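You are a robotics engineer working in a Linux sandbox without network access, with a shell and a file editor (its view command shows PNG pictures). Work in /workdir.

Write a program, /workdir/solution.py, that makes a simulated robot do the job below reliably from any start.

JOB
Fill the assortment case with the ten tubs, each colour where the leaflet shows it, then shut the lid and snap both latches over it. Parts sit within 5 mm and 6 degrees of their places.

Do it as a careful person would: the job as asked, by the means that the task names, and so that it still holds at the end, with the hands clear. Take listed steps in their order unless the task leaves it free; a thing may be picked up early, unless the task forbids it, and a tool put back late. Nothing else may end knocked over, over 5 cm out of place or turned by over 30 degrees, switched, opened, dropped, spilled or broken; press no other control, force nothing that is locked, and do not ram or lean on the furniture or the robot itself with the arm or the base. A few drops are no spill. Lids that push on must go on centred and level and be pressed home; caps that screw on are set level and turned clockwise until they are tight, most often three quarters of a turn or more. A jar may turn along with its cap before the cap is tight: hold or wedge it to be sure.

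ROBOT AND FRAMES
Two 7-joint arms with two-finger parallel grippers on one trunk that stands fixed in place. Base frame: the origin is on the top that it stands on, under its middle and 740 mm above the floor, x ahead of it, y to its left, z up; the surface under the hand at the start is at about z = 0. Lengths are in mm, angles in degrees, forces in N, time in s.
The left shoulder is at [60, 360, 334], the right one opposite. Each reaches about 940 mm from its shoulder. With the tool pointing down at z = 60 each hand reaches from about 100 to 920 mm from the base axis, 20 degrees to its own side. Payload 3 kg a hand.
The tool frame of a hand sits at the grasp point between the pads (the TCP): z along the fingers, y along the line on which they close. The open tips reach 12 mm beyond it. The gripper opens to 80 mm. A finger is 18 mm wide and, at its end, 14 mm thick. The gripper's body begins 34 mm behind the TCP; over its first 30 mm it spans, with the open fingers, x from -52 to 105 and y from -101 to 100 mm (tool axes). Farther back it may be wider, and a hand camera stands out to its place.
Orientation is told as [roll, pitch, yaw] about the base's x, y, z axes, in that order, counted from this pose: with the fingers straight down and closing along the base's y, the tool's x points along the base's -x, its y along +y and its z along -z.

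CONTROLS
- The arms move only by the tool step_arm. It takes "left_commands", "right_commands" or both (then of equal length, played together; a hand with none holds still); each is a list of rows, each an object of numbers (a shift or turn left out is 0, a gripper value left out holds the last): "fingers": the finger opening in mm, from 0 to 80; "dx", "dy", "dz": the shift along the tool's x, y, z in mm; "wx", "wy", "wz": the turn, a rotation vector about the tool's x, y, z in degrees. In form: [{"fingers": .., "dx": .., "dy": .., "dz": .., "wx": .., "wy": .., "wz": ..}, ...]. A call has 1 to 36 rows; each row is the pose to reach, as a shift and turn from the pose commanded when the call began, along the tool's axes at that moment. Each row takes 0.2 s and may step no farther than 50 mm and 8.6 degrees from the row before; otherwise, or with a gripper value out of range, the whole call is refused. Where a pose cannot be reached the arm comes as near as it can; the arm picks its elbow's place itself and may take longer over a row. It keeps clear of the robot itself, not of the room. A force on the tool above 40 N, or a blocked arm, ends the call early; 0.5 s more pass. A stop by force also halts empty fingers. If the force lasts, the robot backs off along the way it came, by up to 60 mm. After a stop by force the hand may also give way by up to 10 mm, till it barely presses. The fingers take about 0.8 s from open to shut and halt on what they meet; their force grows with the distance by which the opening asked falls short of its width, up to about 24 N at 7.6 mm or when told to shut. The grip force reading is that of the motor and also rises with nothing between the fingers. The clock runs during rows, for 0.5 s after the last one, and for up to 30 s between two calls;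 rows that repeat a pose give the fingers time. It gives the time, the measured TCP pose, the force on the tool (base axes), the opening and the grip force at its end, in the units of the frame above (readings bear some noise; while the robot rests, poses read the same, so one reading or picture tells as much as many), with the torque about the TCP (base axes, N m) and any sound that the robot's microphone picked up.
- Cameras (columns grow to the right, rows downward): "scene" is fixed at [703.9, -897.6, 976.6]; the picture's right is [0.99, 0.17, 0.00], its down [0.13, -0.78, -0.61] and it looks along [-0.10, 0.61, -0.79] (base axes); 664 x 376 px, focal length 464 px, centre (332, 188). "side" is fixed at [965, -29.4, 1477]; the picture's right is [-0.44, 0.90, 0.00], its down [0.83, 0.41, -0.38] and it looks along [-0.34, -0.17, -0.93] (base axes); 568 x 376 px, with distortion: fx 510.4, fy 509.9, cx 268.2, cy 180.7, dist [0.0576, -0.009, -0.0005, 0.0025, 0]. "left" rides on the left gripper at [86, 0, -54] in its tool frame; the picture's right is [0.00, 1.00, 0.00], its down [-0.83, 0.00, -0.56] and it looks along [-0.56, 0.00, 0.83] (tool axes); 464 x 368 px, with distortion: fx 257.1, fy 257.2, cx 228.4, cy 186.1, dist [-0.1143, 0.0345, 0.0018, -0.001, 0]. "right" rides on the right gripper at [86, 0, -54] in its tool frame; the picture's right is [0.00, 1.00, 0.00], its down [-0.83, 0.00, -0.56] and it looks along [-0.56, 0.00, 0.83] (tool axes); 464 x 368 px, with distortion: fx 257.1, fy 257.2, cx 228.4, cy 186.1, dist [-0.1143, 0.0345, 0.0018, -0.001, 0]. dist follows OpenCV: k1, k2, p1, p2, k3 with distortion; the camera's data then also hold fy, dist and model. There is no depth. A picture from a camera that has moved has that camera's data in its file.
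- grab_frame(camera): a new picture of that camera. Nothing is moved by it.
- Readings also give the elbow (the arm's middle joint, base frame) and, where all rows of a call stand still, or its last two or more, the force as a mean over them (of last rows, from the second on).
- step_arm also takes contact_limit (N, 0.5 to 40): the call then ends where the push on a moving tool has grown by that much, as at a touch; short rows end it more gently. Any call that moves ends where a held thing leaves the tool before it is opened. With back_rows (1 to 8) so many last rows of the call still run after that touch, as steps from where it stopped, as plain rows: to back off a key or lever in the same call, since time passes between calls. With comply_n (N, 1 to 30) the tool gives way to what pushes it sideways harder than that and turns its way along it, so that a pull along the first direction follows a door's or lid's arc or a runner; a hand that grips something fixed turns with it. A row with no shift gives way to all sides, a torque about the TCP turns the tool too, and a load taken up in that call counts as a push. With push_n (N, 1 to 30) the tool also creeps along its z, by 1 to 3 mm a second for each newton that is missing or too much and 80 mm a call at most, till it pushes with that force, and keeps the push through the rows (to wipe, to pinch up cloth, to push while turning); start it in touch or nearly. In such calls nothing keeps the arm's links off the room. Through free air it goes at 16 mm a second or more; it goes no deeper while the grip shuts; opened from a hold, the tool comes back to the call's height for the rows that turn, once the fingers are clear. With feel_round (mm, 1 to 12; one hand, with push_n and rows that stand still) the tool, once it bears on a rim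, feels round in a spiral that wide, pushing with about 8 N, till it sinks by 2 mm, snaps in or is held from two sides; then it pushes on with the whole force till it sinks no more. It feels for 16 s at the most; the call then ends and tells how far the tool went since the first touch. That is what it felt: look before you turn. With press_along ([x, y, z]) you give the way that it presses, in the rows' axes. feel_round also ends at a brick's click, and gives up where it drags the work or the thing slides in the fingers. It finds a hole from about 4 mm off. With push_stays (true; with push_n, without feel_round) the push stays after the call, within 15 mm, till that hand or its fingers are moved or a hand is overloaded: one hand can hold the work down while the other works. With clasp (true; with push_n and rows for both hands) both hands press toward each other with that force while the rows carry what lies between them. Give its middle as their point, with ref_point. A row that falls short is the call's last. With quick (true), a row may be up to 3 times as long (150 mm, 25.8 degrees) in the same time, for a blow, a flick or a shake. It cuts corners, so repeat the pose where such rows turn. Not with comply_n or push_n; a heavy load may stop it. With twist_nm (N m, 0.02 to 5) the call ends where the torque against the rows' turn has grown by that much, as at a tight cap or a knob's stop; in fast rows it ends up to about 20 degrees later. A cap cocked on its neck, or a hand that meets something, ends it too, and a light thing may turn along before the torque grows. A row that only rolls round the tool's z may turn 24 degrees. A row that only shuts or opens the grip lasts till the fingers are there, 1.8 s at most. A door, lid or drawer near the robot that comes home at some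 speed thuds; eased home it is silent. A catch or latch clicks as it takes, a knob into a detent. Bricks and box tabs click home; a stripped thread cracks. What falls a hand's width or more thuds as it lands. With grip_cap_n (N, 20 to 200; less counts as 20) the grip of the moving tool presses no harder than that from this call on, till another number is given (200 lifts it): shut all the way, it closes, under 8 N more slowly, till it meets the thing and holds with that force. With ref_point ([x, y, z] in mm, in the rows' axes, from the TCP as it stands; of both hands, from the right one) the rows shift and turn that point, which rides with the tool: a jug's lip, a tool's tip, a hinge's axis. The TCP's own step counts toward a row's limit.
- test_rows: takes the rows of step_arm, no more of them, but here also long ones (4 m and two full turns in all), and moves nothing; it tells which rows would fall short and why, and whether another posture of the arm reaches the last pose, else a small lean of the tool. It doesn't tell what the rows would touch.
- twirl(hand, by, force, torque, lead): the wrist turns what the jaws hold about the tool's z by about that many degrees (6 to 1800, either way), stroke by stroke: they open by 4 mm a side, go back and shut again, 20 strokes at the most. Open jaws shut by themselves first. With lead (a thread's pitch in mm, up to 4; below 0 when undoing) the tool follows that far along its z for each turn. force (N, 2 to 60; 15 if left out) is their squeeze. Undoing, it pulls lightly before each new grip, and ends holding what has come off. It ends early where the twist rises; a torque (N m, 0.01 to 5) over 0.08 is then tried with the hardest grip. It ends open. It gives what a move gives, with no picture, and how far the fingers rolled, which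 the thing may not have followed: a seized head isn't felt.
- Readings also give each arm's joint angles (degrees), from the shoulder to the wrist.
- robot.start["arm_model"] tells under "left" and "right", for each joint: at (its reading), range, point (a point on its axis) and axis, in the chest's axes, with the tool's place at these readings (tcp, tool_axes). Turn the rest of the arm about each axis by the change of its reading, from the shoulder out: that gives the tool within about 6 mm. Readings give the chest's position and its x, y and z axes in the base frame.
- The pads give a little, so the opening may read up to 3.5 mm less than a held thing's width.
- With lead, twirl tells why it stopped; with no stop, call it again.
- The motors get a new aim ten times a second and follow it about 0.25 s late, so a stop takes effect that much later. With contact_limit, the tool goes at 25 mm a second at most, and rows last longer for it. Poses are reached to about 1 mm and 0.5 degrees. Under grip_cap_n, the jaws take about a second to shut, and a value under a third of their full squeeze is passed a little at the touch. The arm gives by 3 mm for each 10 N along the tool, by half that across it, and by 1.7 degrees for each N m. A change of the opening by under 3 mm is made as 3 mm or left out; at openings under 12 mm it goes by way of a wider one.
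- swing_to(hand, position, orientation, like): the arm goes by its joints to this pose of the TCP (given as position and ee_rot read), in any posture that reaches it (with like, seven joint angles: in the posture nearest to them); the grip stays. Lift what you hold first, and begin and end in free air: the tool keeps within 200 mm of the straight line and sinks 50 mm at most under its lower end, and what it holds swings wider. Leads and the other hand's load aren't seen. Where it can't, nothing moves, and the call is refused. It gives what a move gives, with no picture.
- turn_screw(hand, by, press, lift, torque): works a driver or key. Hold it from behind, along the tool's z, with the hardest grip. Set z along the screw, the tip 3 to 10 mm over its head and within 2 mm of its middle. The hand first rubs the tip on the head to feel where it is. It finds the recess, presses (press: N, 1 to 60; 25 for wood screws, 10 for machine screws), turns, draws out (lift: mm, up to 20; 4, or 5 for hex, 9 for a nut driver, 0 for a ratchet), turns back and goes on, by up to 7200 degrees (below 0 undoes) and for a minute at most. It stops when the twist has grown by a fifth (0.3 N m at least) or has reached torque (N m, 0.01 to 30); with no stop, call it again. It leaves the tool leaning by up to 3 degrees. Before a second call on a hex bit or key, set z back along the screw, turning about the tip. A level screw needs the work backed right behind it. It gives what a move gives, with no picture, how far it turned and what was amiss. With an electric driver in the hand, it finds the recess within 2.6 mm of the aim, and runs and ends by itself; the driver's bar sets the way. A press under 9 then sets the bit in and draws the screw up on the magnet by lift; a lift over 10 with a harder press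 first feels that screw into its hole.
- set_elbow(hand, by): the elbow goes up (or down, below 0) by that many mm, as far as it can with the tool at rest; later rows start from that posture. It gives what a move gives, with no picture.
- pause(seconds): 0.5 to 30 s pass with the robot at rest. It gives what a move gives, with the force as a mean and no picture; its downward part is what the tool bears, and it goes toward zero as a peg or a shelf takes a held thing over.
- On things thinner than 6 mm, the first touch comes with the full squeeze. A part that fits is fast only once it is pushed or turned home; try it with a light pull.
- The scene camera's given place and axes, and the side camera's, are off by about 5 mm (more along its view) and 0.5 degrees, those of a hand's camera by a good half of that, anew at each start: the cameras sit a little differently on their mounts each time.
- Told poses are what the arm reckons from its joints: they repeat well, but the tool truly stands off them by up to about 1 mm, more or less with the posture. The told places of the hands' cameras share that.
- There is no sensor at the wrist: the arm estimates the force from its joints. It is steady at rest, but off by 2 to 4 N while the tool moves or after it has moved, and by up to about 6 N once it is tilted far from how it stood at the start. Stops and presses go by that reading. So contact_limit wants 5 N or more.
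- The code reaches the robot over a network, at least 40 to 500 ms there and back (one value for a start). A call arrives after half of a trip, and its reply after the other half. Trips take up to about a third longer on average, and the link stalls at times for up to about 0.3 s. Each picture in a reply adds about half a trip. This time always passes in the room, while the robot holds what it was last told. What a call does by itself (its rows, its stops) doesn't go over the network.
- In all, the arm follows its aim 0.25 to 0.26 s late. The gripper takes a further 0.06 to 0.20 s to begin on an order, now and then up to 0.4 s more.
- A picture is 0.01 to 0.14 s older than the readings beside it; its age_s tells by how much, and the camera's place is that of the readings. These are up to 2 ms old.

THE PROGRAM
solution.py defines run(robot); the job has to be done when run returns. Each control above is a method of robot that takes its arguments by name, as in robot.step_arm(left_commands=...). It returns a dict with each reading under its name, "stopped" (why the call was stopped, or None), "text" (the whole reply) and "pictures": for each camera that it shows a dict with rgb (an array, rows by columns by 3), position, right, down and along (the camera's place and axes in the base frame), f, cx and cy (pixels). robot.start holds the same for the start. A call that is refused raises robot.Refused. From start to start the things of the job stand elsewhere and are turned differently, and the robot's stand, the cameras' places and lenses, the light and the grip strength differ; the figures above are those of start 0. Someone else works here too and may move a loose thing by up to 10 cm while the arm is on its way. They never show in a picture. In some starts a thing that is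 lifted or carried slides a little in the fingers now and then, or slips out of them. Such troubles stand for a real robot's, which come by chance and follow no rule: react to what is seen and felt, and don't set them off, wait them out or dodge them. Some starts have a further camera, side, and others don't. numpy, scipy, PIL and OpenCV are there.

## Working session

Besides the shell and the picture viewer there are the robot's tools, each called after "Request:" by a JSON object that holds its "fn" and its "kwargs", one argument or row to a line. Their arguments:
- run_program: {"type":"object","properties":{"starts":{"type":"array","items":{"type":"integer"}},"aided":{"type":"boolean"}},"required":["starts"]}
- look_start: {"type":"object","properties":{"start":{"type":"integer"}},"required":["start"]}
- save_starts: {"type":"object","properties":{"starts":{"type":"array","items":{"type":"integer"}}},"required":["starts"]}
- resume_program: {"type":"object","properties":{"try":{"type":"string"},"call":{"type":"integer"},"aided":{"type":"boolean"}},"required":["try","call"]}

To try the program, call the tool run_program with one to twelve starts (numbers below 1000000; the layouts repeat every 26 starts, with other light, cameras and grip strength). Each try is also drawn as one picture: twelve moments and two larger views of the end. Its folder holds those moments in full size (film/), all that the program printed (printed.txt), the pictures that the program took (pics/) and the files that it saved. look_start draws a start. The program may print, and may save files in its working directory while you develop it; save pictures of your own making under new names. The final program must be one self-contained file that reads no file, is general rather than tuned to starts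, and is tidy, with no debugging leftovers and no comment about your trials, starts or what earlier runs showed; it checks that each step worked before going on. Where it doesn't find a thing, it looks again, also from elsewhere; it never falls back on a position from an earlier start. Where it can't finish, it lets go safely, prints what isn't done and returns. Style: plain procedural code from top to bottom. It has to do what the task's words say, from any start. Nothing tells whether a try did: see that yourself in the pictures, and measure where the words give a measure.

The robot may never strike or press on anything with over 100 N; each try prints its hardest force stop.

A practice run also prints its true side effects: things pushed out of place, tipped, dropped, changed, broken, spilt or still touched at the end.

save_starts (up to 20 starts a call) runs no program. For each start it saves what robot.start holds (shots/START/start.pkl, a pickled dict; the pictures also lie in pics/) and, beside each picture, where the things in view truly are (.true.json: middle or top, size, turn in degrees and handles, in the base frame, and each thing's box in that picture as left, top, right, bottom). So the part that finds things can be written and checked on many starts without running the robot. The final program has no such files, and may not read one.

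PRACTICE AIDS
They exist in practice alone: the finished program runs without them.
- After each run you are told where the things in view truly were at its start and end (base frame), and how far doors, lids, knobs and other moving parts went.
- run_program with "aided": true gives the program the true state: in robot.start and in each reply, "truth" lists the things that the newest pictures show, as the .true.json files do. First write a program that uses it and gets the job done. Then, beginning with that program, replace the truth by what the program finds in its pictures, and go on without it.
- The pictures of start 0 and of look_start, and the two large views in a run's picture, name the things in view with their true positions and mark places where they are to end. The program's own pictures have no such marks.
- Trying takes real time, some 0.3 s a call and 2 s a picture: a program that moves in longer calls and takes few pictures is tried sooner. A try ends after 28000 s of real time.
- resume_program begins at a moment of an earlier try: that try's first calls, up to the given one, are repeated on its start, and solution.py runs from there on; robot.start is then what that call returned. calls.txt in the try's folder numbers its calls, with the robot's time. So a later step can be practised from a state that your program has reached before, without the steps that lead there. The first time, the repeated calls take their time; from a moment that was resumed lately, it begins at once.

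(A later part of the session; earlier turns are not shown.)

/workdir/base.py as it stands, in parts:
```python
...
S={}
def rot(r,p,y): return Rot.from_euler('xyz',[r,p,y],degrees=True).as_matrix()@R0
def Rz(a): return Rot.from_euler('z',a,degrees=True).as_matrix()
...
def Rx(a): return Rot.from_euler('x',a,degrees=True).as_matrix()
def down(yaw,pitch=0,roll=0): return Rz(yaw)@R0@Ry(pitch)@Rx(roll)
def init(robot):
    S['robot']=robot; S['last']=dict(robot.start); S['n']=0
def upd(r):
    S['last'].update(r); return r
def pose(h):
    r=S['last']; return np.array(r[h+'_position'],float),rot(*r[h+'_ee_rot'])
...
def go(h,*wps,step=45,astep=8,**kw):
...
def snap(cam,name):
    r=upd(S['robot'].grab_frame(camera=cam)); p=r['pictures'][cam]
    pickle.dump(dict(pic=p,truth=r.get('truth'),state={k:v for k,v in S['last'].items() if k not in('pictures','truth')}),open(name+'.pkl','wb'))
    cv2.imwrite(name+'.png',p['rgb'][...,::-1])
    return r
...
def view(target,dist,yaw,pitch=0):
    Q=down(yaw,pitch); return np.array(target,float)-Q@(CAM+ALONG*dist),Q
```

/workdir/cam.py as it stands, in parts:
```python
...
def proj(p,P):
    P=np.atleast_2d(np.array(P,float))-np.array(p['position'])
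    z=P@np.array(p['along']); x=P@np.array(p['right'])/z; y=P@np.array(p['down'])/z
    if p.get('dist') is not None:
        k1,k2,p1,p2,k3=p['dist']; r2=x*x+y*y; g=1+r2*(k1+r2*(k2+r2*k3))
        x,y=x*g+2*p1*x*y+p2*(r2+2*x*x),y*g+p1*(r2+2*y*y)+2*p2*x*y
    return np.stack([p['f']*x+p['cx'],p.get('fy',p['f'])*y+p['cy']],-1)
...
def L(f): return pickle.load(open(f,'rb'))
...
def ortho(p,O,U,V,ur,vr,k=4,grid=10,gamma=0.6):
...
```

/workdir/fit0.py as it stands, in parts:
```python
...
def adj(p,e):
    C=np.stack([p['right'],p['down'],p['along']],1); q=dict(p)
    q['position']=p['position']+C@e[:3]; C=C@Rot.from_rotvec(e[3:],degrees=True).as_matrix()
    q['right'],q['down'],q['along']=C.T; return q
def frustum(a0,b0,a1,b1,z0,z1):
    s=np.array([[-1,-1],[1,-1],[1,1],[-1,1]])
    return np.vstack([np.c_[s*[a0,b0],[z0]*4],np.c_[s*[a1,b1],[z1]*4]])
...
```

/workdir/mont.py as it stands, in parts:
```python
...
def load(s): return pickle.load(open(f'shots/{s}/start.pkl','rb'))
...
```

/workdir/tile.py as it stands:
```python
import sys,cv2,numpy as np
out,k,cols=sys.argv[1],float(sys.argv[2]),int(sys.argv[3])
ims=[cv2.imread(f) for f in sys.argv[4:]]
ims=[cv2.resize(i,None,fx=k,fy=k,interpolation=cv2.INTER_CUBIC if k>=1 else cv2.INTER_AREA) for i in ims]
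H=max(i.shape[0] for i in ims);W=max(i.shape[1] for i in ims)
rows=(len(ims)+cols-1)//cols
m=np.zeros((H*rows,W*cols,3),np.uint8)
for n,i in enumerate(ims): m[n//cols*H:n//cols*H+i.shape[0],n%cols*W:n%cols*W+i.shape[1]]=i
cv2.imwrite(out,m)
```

View /workdir/v/t1.png

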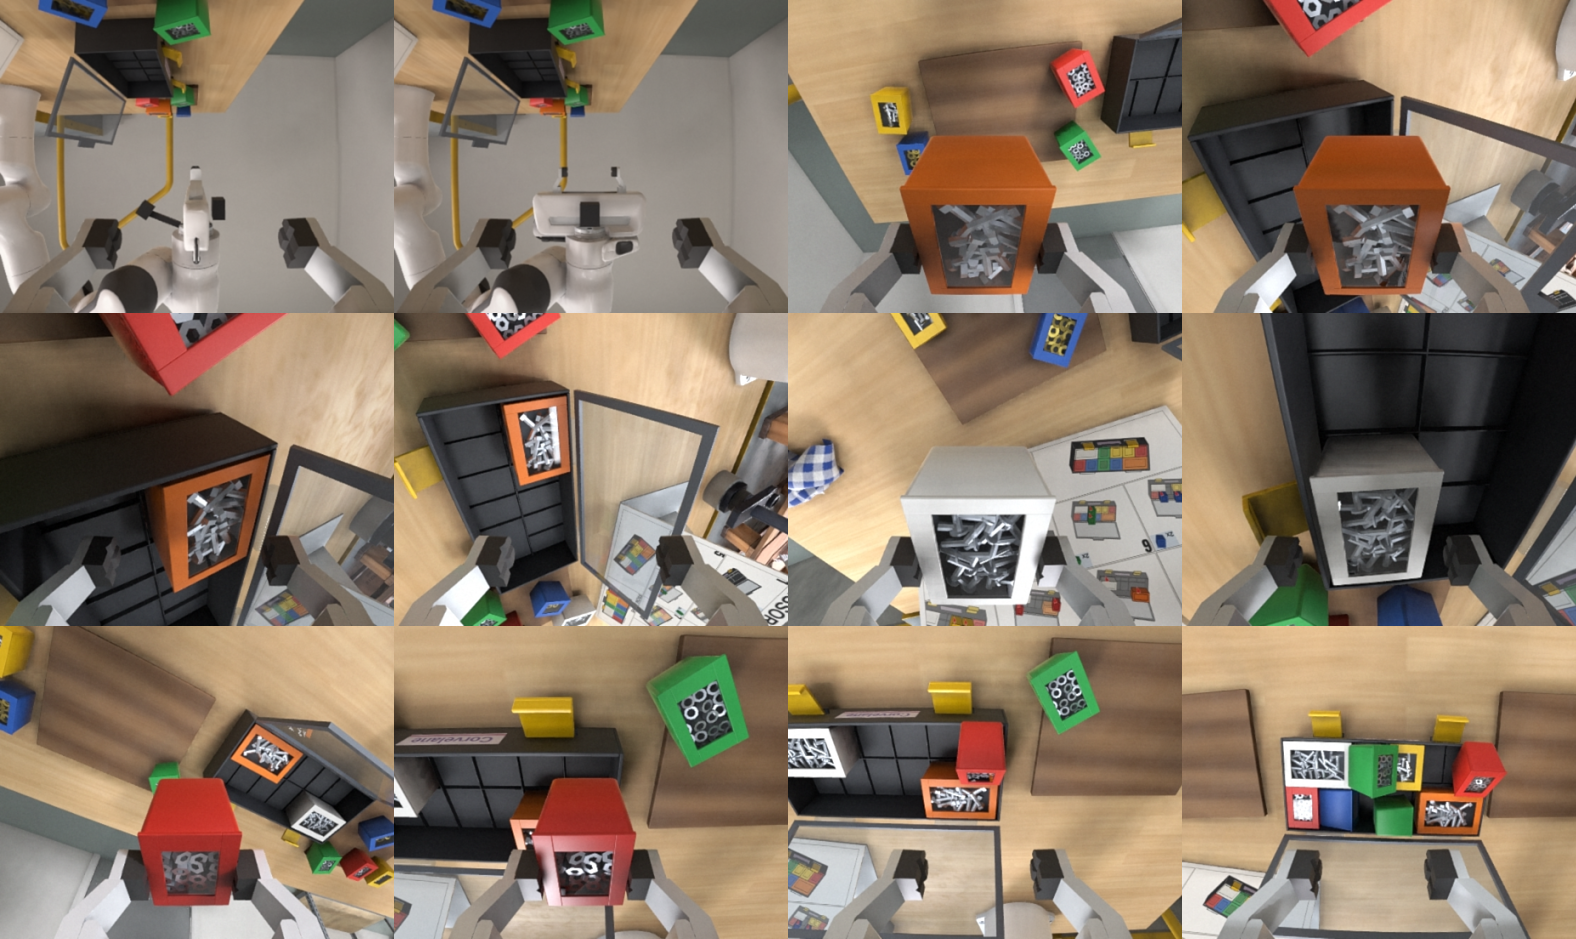

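```bash
cd /workdir; cat > fit2.py <<'EOF'
from fit0 import *
from base import rot
np.set_printoptions(suppress=True,linewidth=200,precision=2)
D='runs/006_start21/'; e=np.load('v/e21.npy')[:6]
ims=[]
for n,big,ch in ((0,1,0),(2,0,0),(3,0,0),(5,0,0),(7,0,2),(8,0,1)):
    d=L(D+f'held{n}.pkl'); p=adj(d['pic'],e); st=d['state']; P=np.array(st['right_position']); Q=rot(*st['right_ee_rot'])
    a=40.5 if big else 20
    V=frustum(a-2.3,24.3,a,27.5,-44,0); W=frustum(0,0,a-8,17.5,0,0)[4:]
    B=np.diag([1.,-1,-1]) if big else np.array([[0,1,0],[1,0,0],[0,0,-1.]])
    im=cv2.resize(p['rgb'][...,::-1],None,fx=3,fy=3,interpolation=cv2.INTER_CUBIC)
    for X in (V[:4],V[4:],W):
        uv=proj(p,(X@B.T+[0,0,1])@Q.T+P); cv2.polylines(im,[np.round((uv*3+1)*16).astype(np.int32)],True,(255,255,0),1,cv2.LINE_AA,4)
    ims.append(im[400:,380:1010])
    t=[t for t in d['truth'] if 'tub' in t['name'] and t['centre'][2]>150][0]
    print(n,t['name'],Q.T@(np.array(t['centre'])-P),t['yaw'],t['tilt'])
cv2.imwrite('v/t1.png',cv2.resize(np.vstack([np.hstack(ims[:3]),np.hstack(ims[3:])]),None,fx=.75,fy=.75,interpolation=cv2.INTER_AREA))
d=L(D+'h0.pkl'); st=d['state']; p=d['pic']; P=np.array(st['right_position']); Q=rot(*st['right_ee_rot'])
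a=ortho(p,P,Q[:,0],-Q[:,2],(-120,140),(-30,230),k=3,gamma=1)
d=L(D+'h1.pkl'); st=d['state']; p=d['pic']; P=np.array(st['right_position']); Q=rot(*st['right_ee_rot'])
b=ortho(p,P,Q[:,1],-Q[:,2],(-130,130),(-30,230),k=3,gamma=1)
cv2.imwrite('v/t2.png',np.hstack([a,b]))
EOF
python3 fit2.py
```

```text
0 orange tub [-0.9  -0.37 22.2 ] 173.0 0
2 red tub [ 1.43 -0.11 22.8 ] 118.0 0
3 red tub [-0.1 -0.  22.1] 92.0 0
5 yellow tub [-0.69 -0.   23.9 ] 92.0 0
7 blue tub [ 0.34  0.11 22.9 ] 51.0 0
8 green tub [-0.68 -1.   26.3 ] -56.0 4
```

View /workdir/v/t1.png

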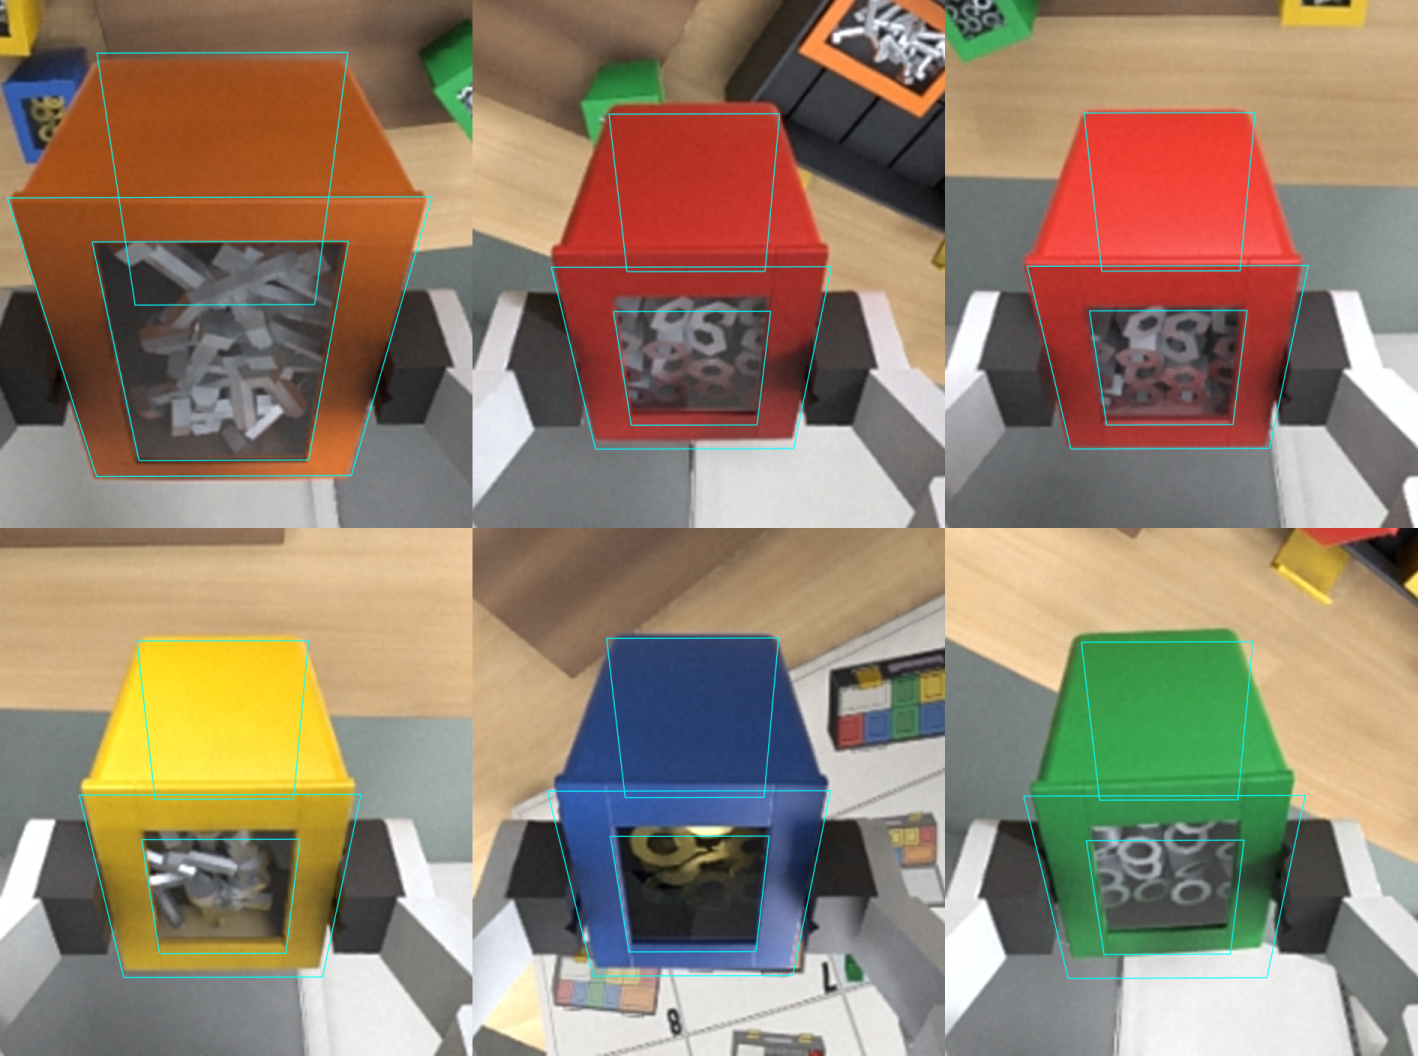

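View /workdir/v/t2.png

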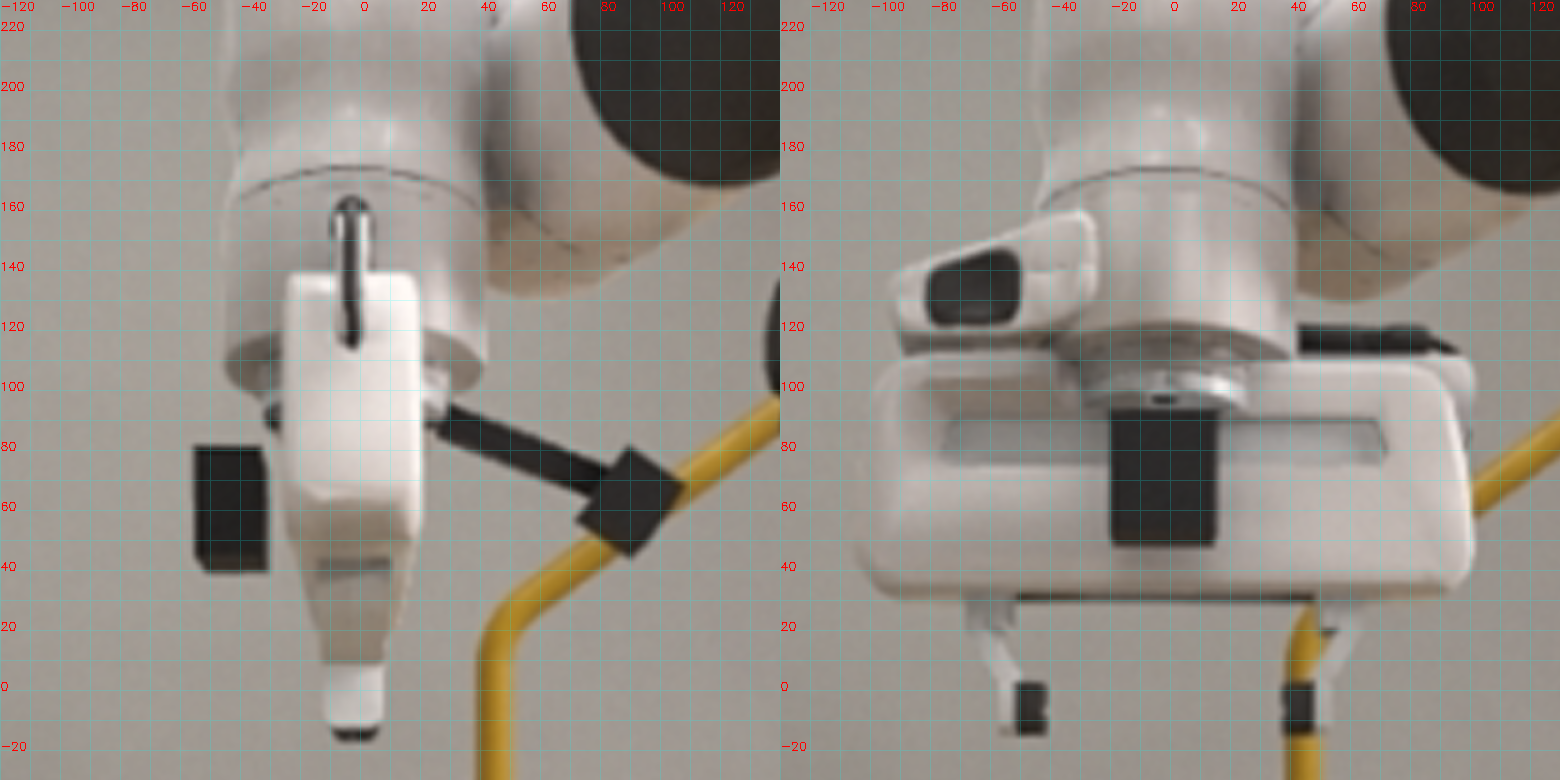

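```bash
cd /workdir
cat > e1.py <<'EOF'
def st(tag,h='right'):
    T={t['name']:t for t in S['last']['truth']}; r=S['last']
    print(tag,'lid',T['case lid']['now'],'L',T['left case latch']['now'],'R',T['right case latch']['now'],T['assortment case']['centre'][:2],T['assortment case']['yaw'],np.round(C.T@(pose(h)[0]-O),1),'F',r[h+'_ft_force'],[ (k,v) for k,v in r.items() if 'sound' in k or 'heard' in k])
O=np.array([487.3,-175,0]); C=Rz(90)
def W(x,y,z): return O+C@[x,y,z]
def run(robot):
    init(robot)
    h='right'
    go('left',([560,400,350],down(0)))
    go(h,([450,-175,330],down(0)))
    Q=down(90)
    def arc(a,rho=116): a=np.radians(a); return W(0,61.5-rho*np.cos(a),53+rho*np.sin(a)+2)
    go(h,(arc(108)+[0,0,60],Q,40),(arc(108),Q)); snap(h,'a'); st('start')
    for a in (95,80,70,60,50,40,30,20,10):
        r=go(h,(arc(a),Q),step=8); upd(robot.pause(seconds=1)); st(f'a{a}')
        if a in(60,30): snap(h,f'a{a}')
        print([l for l in r['text'].split('\n') if not l.startswith(('left','right','chest','clock'))])
    go(h,(pose(h)[0]+[0,0,60],Q,0)); upd(robot.pause(seconds=1)); st('free')
    Q=down(180)
    go(h,(W(0,-45,130),Q),(W(0,-45,80),Q)); r=go(h,(W(0,-45,55),Q),step=5,contact_limit=10); st('pressed'); print(r['text'][:300])
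    go(h,(W(0,-45,120),Q)); st('up')
    go(h,view(W(0,-30,50),220,180,0)); snap(h,'shut')
    def la(x,a,ex=0): a=np.radians(a); return W(x,-62.5-31*np.sin(a)-1.5-9+ex,27+31*np.cos(a))
    go(h,(la(75,65,-4)+[0,0,80],Q),(la(75,65,-4),Q)); st('latch'); snap(h,'l0')
    for a in (55,45,35,25,15,10,5,0,-5,-10):
        r=go(h,(la(75,a),Q),step=3); st(f'l{a}')
        print([l for l in r['text'].split('\n') if not l.startswith(('left','right','chest','clock'))])
    go(h,(la(75,0,-15),Q),(la(75,0,-15)+[0,0,60],Q)); st('off')
    go(h,view(W(0,-30,50),220,180,0)); snap(h,'end')
EOF
cat base.py e1.py > solution.py
```

```text
(no output)
```

Request:
{"fn": "run_program", "kwargs": {
  "starts": [21],
  "aided": true
}}

```text
start 21: the program ran to its end; ended at 56 s after 46 calls; force stops 0; side effects: none; picture: runs/007_start21/film.png
truly, at the start (base frame, mm): assortment case middle [490.0, -175.0, 26.0], turned 90.0 degrees; red tub middle [467.0, -361.0, 34.0], turned 118.0 degrees; yellow tub middle [485.0, -601.0, 22.0], turned -100.0 degrees; yellow tub middle [565.0, 170.0, 34.0], turned 92.0 degrees; green tub middle [567.0, -350.0, 34.0], turned -56.0 degrees; white tub middle [441.0, 160.0, 34.0], turned -27.0 degrees; orange tub middle [480.0, -480.0, 34.0], turned 173.0 degrees; blue tub middle [558.0, -589.0, 22.0], turned -94.0 degrees; green tub middle [585.0, 3.0, 34.0], turned 114.0 degrees; blue tub middle [481.0, 50.0, 34.0], turned 51.0 degrees; red tub middle [568.0, 98.0, 34.0], turned 92.0 degrees; right case latch middle [565.0, -100.0, 35.0], turned to 65.0 degrees (shut 0.0, open 65.0); right tub board middle [520.0, 96.0, 6.0], turned 92.0 degrees; case lid middle [406.0, -175.0, 113.0], turned to 108.0 degrees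 (shut 0.0, open 108.0); left tub board middle [520.0, -450.0, 6.0], turned 90.0 degrees; left case latch middle [565.0, -250.0, 35.0], turned to 65.0 degrees (shut 0.0, open 65.0)
truly, at the end (base frame, mm): assortment case middle [483.0, -176.0, 26.0], turned 92.0 degrees; red tub middle [467.0, -361.0, 34.0], turned 118.0 degrees; yellow tub middle [485.0, -601.0, 22.0], turned -100.0 degrees; yellow tub middle [565.0, 170.0, 34.0], turned 92.0 degrees; green tub middle [567.0, -350.0, 34.0], turned -56.0 degrees; white tub middle [441.0, 160.0, 34.0], turned -27.0 degrees; orange tub middle [480.0, -480.0, 34.0], turned 173.0 degrees; blue tub middle [558.0, -589.0, 22.0], turned -94.0 degrees; green tub middle [585.0, 3.0, 34.0], turned 114.0 degrees; blue tub middle [481.0, 50.0, 34.0], turned 51.0 degrees; red tub middle [568.0, 98.0, 34.0], turned 92.0 degrees; case lid middle [482.0, -176.0, 53.0], turned to -0.0 degrees (shut 0.0, open 108.0); right case latch middle [541.0, -98.0, 45.0], turned to 7.1 degrees (shut 0.0, open 65.0); left case latch middle [561.0, -248.0, 35.0], turned to 65.0 degrees (shut 0.0, open 65.0); right tub board middle [520.0, 96.0, 6.0], turned 92.0 degrees; left tub board middle [520.0, -450.0, 6.0], turned 90.0 degrees
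truly, parts that move: right case latch turns from 0 (shut) to 65 (open) degrees: 65 at the start, 6.6 to 65 on the way, 7.1 at the end; case lid turns from 0 (shut) to 108 (open) degrees: 108 at the start, -0 to 108 on the way, -0 at the end; left case latch turns from 0 (shut) to 65 (open) degrees: 65 at the start, 65 to 65 on the way, 65 at the end
.0, -175.0] 90.0 [ -0.3 -27.2 130. ] F [0.7, -0.8, 0.2] []
[]
a30 lid 25.0 L 65.0 R 65.0 [490.0, -175.0] 90.0 [ -0.3 -39.6 112.9] F [0.9, -0.6, -0.5] []
[]
a20 lid 15.4 L 65.0 R 65.0 [490.0, -175.0] 90.0 [  0.3 -47.1  94.3] F [0.2, -0.2, 0.1] []
[]
a10 lid -0.0 L 65.0 R 65.0 [490.0, -175.0] 90.0 [  0.  -53.1  74.9] F [-0.3, -0.4, -0.6] [('heard', 'thud')]
['heard: thud']
free lid -0.0 L 65.0 R 65.0 [490.0, -175.0] 90.0 [  0.2 -52.7 134.9] F [0.4, -0.1, -1.4] [('heard', 'thud')]
STOP stopped in row 5 (right hand): the force on the tool changed by as much as was asked; the commanded pose now lies on the row's line, as far along as the tool got
pressed lid -0.0 L 65.0 R 65.0 [490.0, -175.0] 90.0 [ -0.5 -45.1  67.5] F [0.1, -0.2, -0.2] [('heard', 'thud')]
clock: 40.5
left_position: [560.1, 399.8, 349.5]
left_ee_rot: [0.0, 0.0, 0.0]
left_ft_force: [0.7, -0.5, 1.3]
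left_torque: [0.05, 0.19, 0.07]
left_width: 80.0
left_finger_force: 0.0
left_joint angles: [9.9, -8.9, -13.9, 125.8, -2.4, 62.8, -2.7]
left_elbow: [93.1, 374.0, 659.1]
right_position: [532.4
up lid -0.0 L 65.0 R 65.0 [490.0, -175.0] 90.0 [ 1.000e-01 -4.440e+01  1.204e+02] F [1.4, -0.8, 0.3] [('heard', 'thud')]
latch lid -0.0 L 65.0 R 65.0 [490.0, -175.0] 90.0 [  75.5 -105.2   39.4] F [0.3, -0.1, -1.0] [('heard', 'thud')]
l55 lid -0.0 L 65.0 R 59.0 [490.0, -175.0] 90.0 [ 74.1 -99.2  45.2] F [2.5, 0.3, 0.0] [('heard', 'thud')]
[]
l45 lid -0.0 L 65.0 R 47.3 [489.0, -175.0] 91.0 [ 75.  -94.   48.7] F [1.5, -0.7, 0.5] [('heard', 'thud')]
[]
l35 lid -0.0 L 65.0 R 39.6 [489.0, -175.0] 91.0 [ 75.7 -91.1  52.2] F [0.5, -1.3, -0.5] [('heard', 'thud')]
[]
l25 lid -0.0 L 65.0 R 26.9 [489.0, -175.0] 91.0 [ 74.2 -85.6  55.1] F [0.9, -1.1, 0.0] [('heard', 'thud')]
[]
l15 lid -0.0 L 65.0 R 17.5 [489.0, -175.0] 91.0 [ 75.2 -80.9  56.9] F [0.1, -0.7, -0.6] [('heard', 'thud')]
[]
l10 lid -0.0 L 65.0 R 13.5 [489.0, -175.0] 91.0 [ 75.1 -78.8  58.3] F [0.9, -0.6, -0.3] [('heard', 'thud')]
[]
l5 lid -0.0 L 65.0 R 7.1 [489.0, -175.0] 91.0 [ 75.1 -75.3  57.9] F [0.2, -0.5, -0.1] [('heard', 'thud')]
[]
l0 lid -0.0 L 65.0 R 6.7 [488.0, -175.0] 91.0 [ 75.2 -74.   58.2] F [2.8, -0.3, 0.2] [('heard', 'thud')]
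[]
l-5 lid -0.0 L 65.0 R 6.6 [486.0, -175.0] 92.0 [ 75.1 -70.6  57.8] F [4.0, 0.7, 1.5] [('heard', 'thud')]
[]
l-10 lid -0.0 L 65.0 R 6.8 [483.0, -176.0] 92.0 [ 74.8 -66.9  57.1] F [2.4, 1.0, 0.8] [('heard', 'thud')]
[]
off lid -0.0 L 65.0 R 7.1 [483.0, -176.0] 92.0 [ 74.6 -87.3 117.8] F [0.2, -0.8, -1.1] [('heard', 'thud')]
```

```bash
cd /workdir; D=runs/007_start21; grep -v '^\[' $D/printed.txt | cut -c1-150 | head -9; python3 tile.py v/t1.png 1.1 3 $D/{a,a60,a30,shut,l0,end}.png
```

```text
start lid 108.0 L 65.0 R 65.0 [490.0, -175.0] 90.0 [ -0.   96.5 164.6] F [-0.9, -0.6, -0.6] []
a95 lid 103.0 L 65.0 R 65.0 [490.0, -175.0] 90.0 [ -0.   72.3 171. ] F [0.0, -0.7, 0.3] []
a80 lid 88.3 L 65.0 R 65.0 [490.0, -175.0] 90.0 [ -0.   40.8 169.1] F [-0.8, -0.5, 0.1] []
a70 lid 63.5 L 65.0 R 65.0 [490.0, -175.0] 90.0 [  0.4  21.7 164. ] F [0.3, -0.7, -1.5] []
a60 lid 54.9 L 65.0 R 65.0 [490.0, -175.0] 90.0 [ -0.    3.6 155.4] F [0.0, -0.4, 0.1] []
a50 lid 45.7 L 65.0 R 65.0 [490.0, -175.0] 90.0 [  0.2 -12.6 143.6] F [0.4, -1.1, -0.4] []
a40 lid 35.7 L 65.0 R 65.0 [490.0, -175.0] 90.0 [ -0.3 -27.2 130. ] F [0.7, -0.8, 0.2] []
a30 lid 25.0 L 65.0 R 65.0 [490.0, -175.0] 90.0 [ -0.3 -39.6 112.9] F [0.9, -0.6, -0.5] []
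a20 lid 15.4 L 65.0 R 65.0 [490.0, -175.0] 90.0 [  0.3 -47.1  94.3] F [0.2, -0.2, 0.1] []
```

View /workdir/v/t1.png

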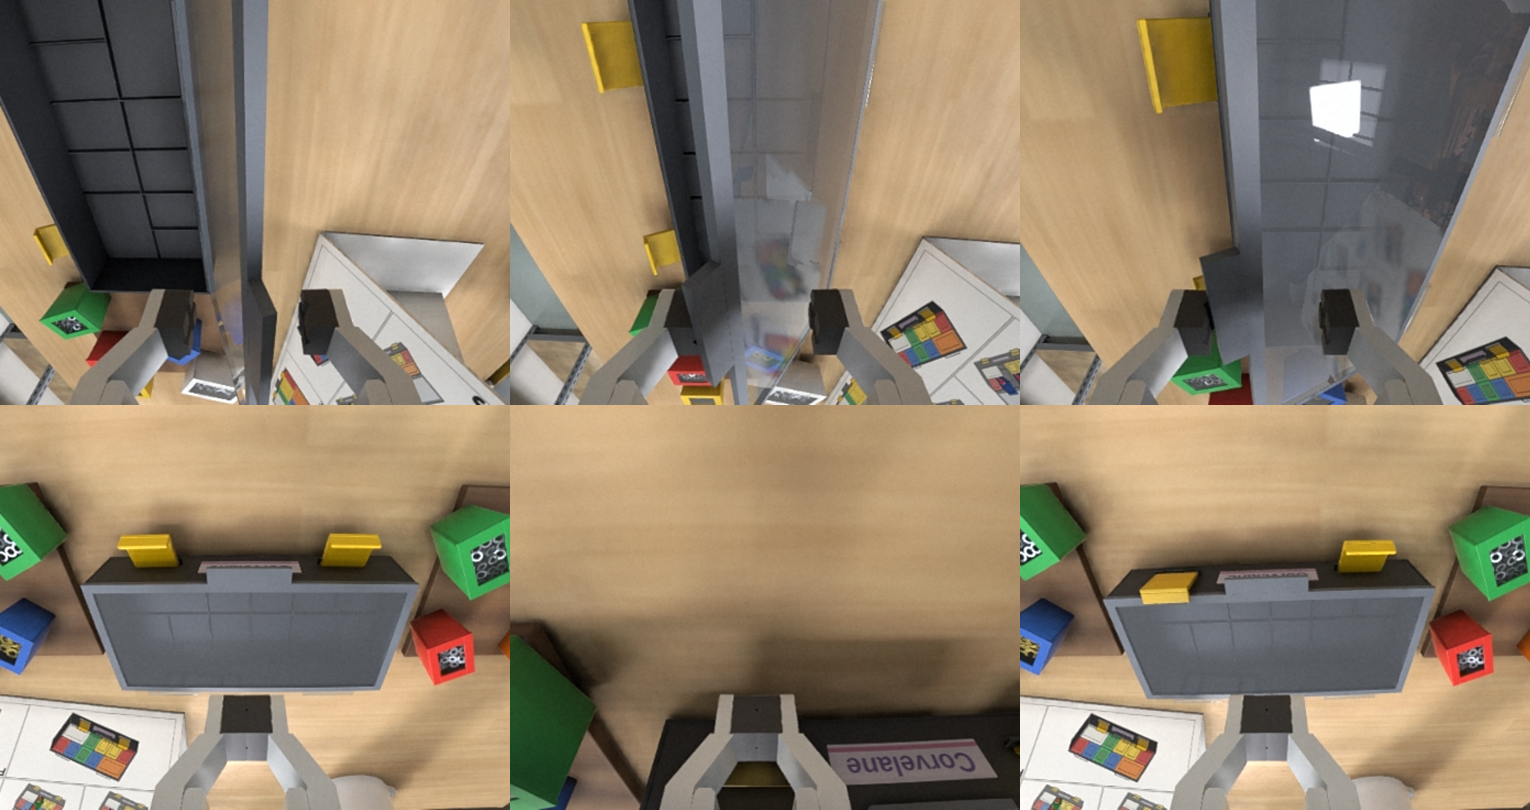

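```bash
cd /workdir
cat > e1.py <<'EOF'
LOG=[]
def st(tag,h='right'):
    T={t['name']:t for t in S['last']['truth']}; r=S['last']
    LOG.append(' '.join(map(str,(tag,'lid',T['case lid']['now'],'L',T['left case latch']['now'],'R',T['right case latch']['now'],T['assortment case']['centre'][:2],T['assortment case']['yaw'],np.round(C.T@(pose(h)[0]-O),1).tolist(),'F',r[h+'_ft_force'],r['left_ft_force'],r.pop('heard','')))))
O=np.array([487.3,-175,0]); C=Rz(90)
def W(x,y,z): return O+C@[x,y,z]
def run(robot):
    init(robot)
    h='right'
    go('left',([560,300,350],down(0)))
    go(h,([450,-175,330],down(0)))
    def arc(a):
        roll=np.interp(a,[0,70,108],[30,10,-10]); Q=C@Rx(roll)@down(0); t=np.radians(a)
        return W(0,61.5-133*np.cos(t),53+133*np.sin(t))+Q@[0,np.interp(a,[0,85,108],[11,9,0]),np.interp(a,[0,70,108],[-4,2,2])],Q
    p,Q=arc(108)
    go(h,(p+[0,0,60],Q,22),(p,Q)); st('start')
    for a0,a1 in ((105,80),(75,40),(35,15),(12,6),(4,2),(1,0),(-1,-3)):
        go(h,*[arc(a) for a in np.linspace(a0,a1,6)]); st(f'a{a1}')
    go(h,(pose(h)[0]+C@[0,-10,0],pose(h)[1]),(pose(h)[0]+C@[0,-30,90],pose(h)[1])); st('free')
    Q=down(180,-15)
    def la(x,a): a=np.radians(a); return W(x,-62.5-31*np.sin(a)-1.5,27+31*np.cos(a))-Q@[-9,0,3]
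    go(h,(W(-75,-120,200),down(100)),(W(-75,-120,200),Q))
    Ql=down(0,-15,0)
    go('left',(W(30,45,250),Ql,0),(W(30,45,80),Ql)); go('left',(W(30,45,55),Ql),step=5,contact_limit=8); st('touch','left')
    r=upd(robot.step_arm(left_commands=[{}]*5,push_n=25,push_stays=True)); st('press','left'); LOG.append(r['text'][-200:])
    go(h,(la(-75,65)+C@[0,-5,60],Q,0),(la(-75,65)+C@[0,-5,0],Q)); st('latch')
    go(h,*[(la(-75,a),Q) for a in (65,55,45,35,25,15,10)]); st('10'); snap('scene','sc')
    v=Q.T@C@[0,1,0]
    for i in range(16):
        upd(robot.step_arm(right_commands=[dict(dx=v[0],dy=v[1],dz=v[2])]*3)); st(f'l{i}')
        if np.linalg.norm(S['last']['right_ft_force'])>28: break
    go(h,(pose(h)[0]+C@[0,-20,0],Q),(pose(h)[0]+C@[0,-30,80],Q)); st('off')
    go('left',(W(30,45,200),Ql),([560,300,350],down(0)));st('end')
    go(h,view(W(0,-30,50),220,180,0)); snap(h,'end')
    open('log.txt','w').write('\n'.join(LOG))
EOF
cat base.py e1.py > solution.py
```

```text
(no output)
```

Request:
{"fn": "run_program", "kwargs": {
  "starts": [21,47,73],
  "aided": true
}}

```text
start 21: the program ran to its end; ended at 60 s after 38 calls; force stops 1, the hardest at 40 N; side effects: none; picture: runs/008_start21/film.png
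truly, at the start (base frame, mm): assortment case middle [490.0, -175.0, 26.0], turned 90.0 degrees; red tub middle [467.0, -361.0, 34.0], turned 118.0 degrees; yellow tub middle [485.0, -601.0, 22.0], turned -100.0 degrees; yellow tub middle [565.0, 170.0, 34.0], turned 92.0 degrees; green tub middle [567.0, -350.0, 34.0], turned -56.0 degrees; white tub middle [441.0, 160.0, 34.0], turned -27.0 degrees; orange tub middle [480.0, -480.0, 34.0], turned 173.0 degrees; blue tub middle [558.0, -589.0, 22.0], turned -94.0 degrees; green tub middle [585.0, 3.0, 34.0], turned 114.0 degrees; blue tub middle [481.0, 50.0, 34.0], turned 51.0 degrees; red tub middle [568.0, 98.0, 34.0], turned 92.0 degrees; right case latch middle [565.0, -100.0, 35.0], turned to 65.0 degrees (shut 0.0, open 65.0); right tub board middle [520.0, 96.0, 6.0], turned 92.0 degrees; case lid middle [406.0, -175.0, 113.0], turned to 108.0 degrees (shut 0.0, open 108.0); left tub board middle [520.0, -450.0, 6.0], turned 90.0 degrees; left case latch middle [565.0, -250.0, 35.0], turned to 65.0 degrees (shut 0.0, open 65.0)
truly, at the end (base frame, mm): assortment case middle [481.0, -176.0, 26.0], turned 87.0 degrees; red tub middle [467.0, -361.0, 34.0], turned 118.0 degrees; yellow tub middle [485.0, -601.0, 22.0], turned -100.0 degrees; yellow tub middle [565.0, 170.0, 34.0], turned 92.0 degrees; green tub middle [567.0, -350.0, 34.0], turned -56.0 degrees; white tub middle [441.0, 160.0, 34.0], turned -27.0 degrees; orange tub middle [480.0, -480.0, 34.0], turned 173.0 degrees; blue tub middle [558.0, -589.0, 22.0], turned -94.0 degrees; green tub middle [585.0, 3.0, 34.0], turned 114.0 degrees; blue tub middle [481.0, 50.0, 34.0], turned 51.0 degrees; red tub middle [568.0, 98.0, 34.0], turned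 92.0 degrees; case lid middle [480.0, -176.0, 53.0], turned to -0.0 degrees (shut 0.0, open 108.0); left case latch middle [537.0, -255.0, 45.0], turned to 7.1 degrees (shut 0.0, open 65.0); right case latch middle [561.0, -106.0, 35.0], turned to 65.0 degrees (shut 0.0, open 65.0); right tub board middle [520.0, 96.0, 6.0], turned 92.0 degrees; left tub board middle [520.0, -450.0, 6.0], turned 90.0 degrees
truly, parts that move: right case latch turns from 0 (shut) to 65 (open) degrees: 65 at the start, 64.9 to 65 on the way, 65 at the end; case lid turns from 0 (shut) to 108 (open) degrees: 108 at the start, -0 to 108 on the way, -0 at the end; left case latch turns from 0 (shut) to 65 (open) degrees: 65 at the start, 5.3 to 65 on the way, 7.1 at the end
STOP stopped in row 5 (left hand): the force on the tool changed by as much as was asked; the commanded pose now lies on the row's line, as far along as the tool got

start 47: the program ran to its end; ended at 60 s after 38 calls; force stops 0; side effects: none; picture: runs/008_start47/film.png
truly, at the start (base frame, mm): assortment case middle [490.0, -175.0, 26.0], turned 90.0 degrees; red tub middle [467.0, -361.0, 34.0], turned 118.0 degrees; yellow tub middle [485.0, -601.0, 22.0], turned -100.0 degrees; yellow tub middle [565.0, 170.0, 34.0], turned 92.0 degrees; green tub middle [567.0, -350.0, 34.0], turned -56.0 degrees; white tub middle [441.0, 160.0, 34.0], turned -27.0 degrees; orange tub middle [480.0, -480.0, 34.0], turned 173.0 degrees; blue tub middle [558.0, -589.0, 22.0], turned -94.0 degrees; green tub middle [585.0, 3.0, 34.0], turned 114.0 degrees; blue tub middle [481.0, 50.0, 34.0], turned 51.0 degrees; red tub middle [568.0, 98.0, 34.0], turned 92.0 degrees; right case latch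 middle [565.0, -100.0, 35.0], turned to 65.0 degrees (shut 0.0, open 65.0); case lid middle [406.0, -175.0, 113.0], turned to 108.0 degrees (shut 0.0, open 108.0); left tub board middle [520.0, -450.0, 6.0], turned 90.0 degrees; left case latch middle [565.0, -250.0, 35.0], turned to 65.0 degrees (shut 0.0, open 65.0); right tub board middle [520.0, 96.0, 6.0], turned 92.0 degrees
truly, at the end (base frame, mm): assortment case middle [483.0, -178.0, 26.0], turned 86.0 degrees; red tub middle [467.0, -361.0, 34.0], turned 118.0 degrees; yellow tub middle [485.0, -601.0, 22.0], turned -100.0 degrees; yellow tub middle [565.0, 170.0, 34.0], turned 92.0 degrees; green tub middle [567.0, -350.0, 34.0], turned -56.0 degrees; white tub middle [441.0, 160.0, 34.0], turned -27.0 degrees; orange tub middle [480.0, -480.0, 34.0], turned 173.0 degrees; blue tub middle [558.0, -589.0, 22.0], turned -94.0 degrees; green tub middle [585.0, 3.0, 34.0], turned 114.0 degrees; blue tub middle [481.0, 50.0, 34.0], turned 51.0 degrees; red tub middle [568.0, 98.0, 34.0], turned 92.0 degrees; case lid middle [482.0, -178.0, 53.0], turned to -0.0 degrees (shut 0.0, open 108.0); left case latch middle [540.0, -257.0, 45.0], turned to 7.2 degrees (shut 0.0, open 65.0); right case latch middle [563.0, -108.0, 35.0], turned to 65.0 degrees (shut 0.0, open 65.0); right tub board middle [520.0, 96.0, 6.0], turned 92.0 degrees; left tub board middle [520.0, -450.0, 6.0], turned 90.0 degrees
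truly, parts that move: right case latch turns from 0 (shut) to 65 (open) degrees: 65 at the start, 65 to 65 on the way, 65 at the end; case lid turns from 0 (shut) to 108 (open) degrees: 108 at the start, -0 to 108 on the way, -0 at the end; left case latch turns from 0 (shut) to 65 (open) degrees: 65 at the start, 5.6 to 65 on the way, 7.2 at the end
STOP stopped in row 4 (left hand): the force on the tool changed by as much as was asked; the commanded pose now lies on the row's line, as far along as the tool got

start 73: the program ran to its end; ended at 78 s after 38 calls; force stops 1, the hardest at 40 N; side effects: none; picture: runs/008_start73/film.png
truly, at the start (base frame, mm): assortment case middle [490.0, -175.0, 26.0], turned 90.0 degrees; red tub middle [467.0, -361.0, 34.0], turned 118.0 degrees; yellow tub middle [485.0, -601.0, 22.0], turned -100.0 degrees; yellow tub middle [565.0, 170.0, 34.0], turned 92.0 degrees; green tub middle [567.0, -350.0, 34.0], turned -56.0 degrees; white tub middle [441.0, 160.0, 34.0], turned -27.0 degrees; orange tub middle [480.0, -480.0, 34.0], turned 173.0 degrees; blue tub middle [558.0, -589.0, 22.0], turned -94.0 degrees; green tub middle [585.0, 3.0, 34.0], turned 114.0 degrees; blue tub middle [481.0, 50.0, 34.0], turned 51.0 degrees; red tub middle [568.0, 98.0, 34.0], turned 92.0 degrees; right case latch middle [565.0, -100.0, 35.0], turned to 65.0 degrees (shut 0.0, open 65.0); right tub board middle [520.0, 96.0, 6.0], turned 92.0 degrees; left tub board middle [520.0, -450.0, 6.0], turned 90.0 degrees; case lid middle [406.0, -175.0, 113.0], turned to 108.0 degrees (shut 0.0, open 108.0); left case latch middle [565.0, -250.0, 35.0], turned to 65.0 degrees (shut 0.0, open 65.0)
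truly, at the end (base frame, mm): assortment case middle [483.0, -177.0, 26.0], turned 87.0 degrees; red tub middle [467.0, -361.0, 34.0], turned 118.0 degrees; yellow tub middle [485.0, -601.0, 22.0], turned -100.0 degrees; yellow tub middle [565.0, 170.0, 34.0], turned 92.0 degrees; green tub middle [567.0, -350.0, 34.0], turned -56.0 degrees; white tub middle [441.0, 160.0, 34.0], turned -27.0 degrees; orange tub middle [480.0, -480.0, 34.0], turned 173.0 degrees; blue tub middle [558.0, -589.0, 22.0], turned -94.0 degrees; green tub middle [585.0, 3.0, 34.0], turned 114.0 degrees; blue tub middle [481.0, 50.0, 34.0], turned 51.0 degrees; red tub middle [568.0, 98.0, 34.0], turned 92.0 degrees; case lid middle [482.0, -177.0, 53.0], turned to -0.0 degrees (shut 0.0, open 108.0); left case latch middle [539.0, -255.0, 45.0], turned to 7.2 degrees (shut 0.0, open 65.0); right case latch middle [562.0, -107.0, 35.0], turned to 65.0 degrees (shut 0.0, open 65.0); right tub board middle [520.0, 96.0, 6.0], turned 92.0 degrees; left tub board middle [520.0, -450.0, 6.0], turned 90.0 degrees
truly, parts that move: right case latch turns from 0 (shut) to 65 (open) degrees: 65 at the start, 64.9 to 65 on the way, 65 at the end; case lid turns from 0 (shut) to 108 (open) degrees: 108 at the start, -0 to 108 on the way, -0 at the end; left case latch turns from 0 (shut) to 65 (open) degrees: 65 at the start, 5.9 to 65 on the way, 7.2 at the end
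STOP stopped in row 5 (left hand): the force on the tool changed by as much as was asked; the commanded pose now lies on the row's line, as far along as the tool got
```

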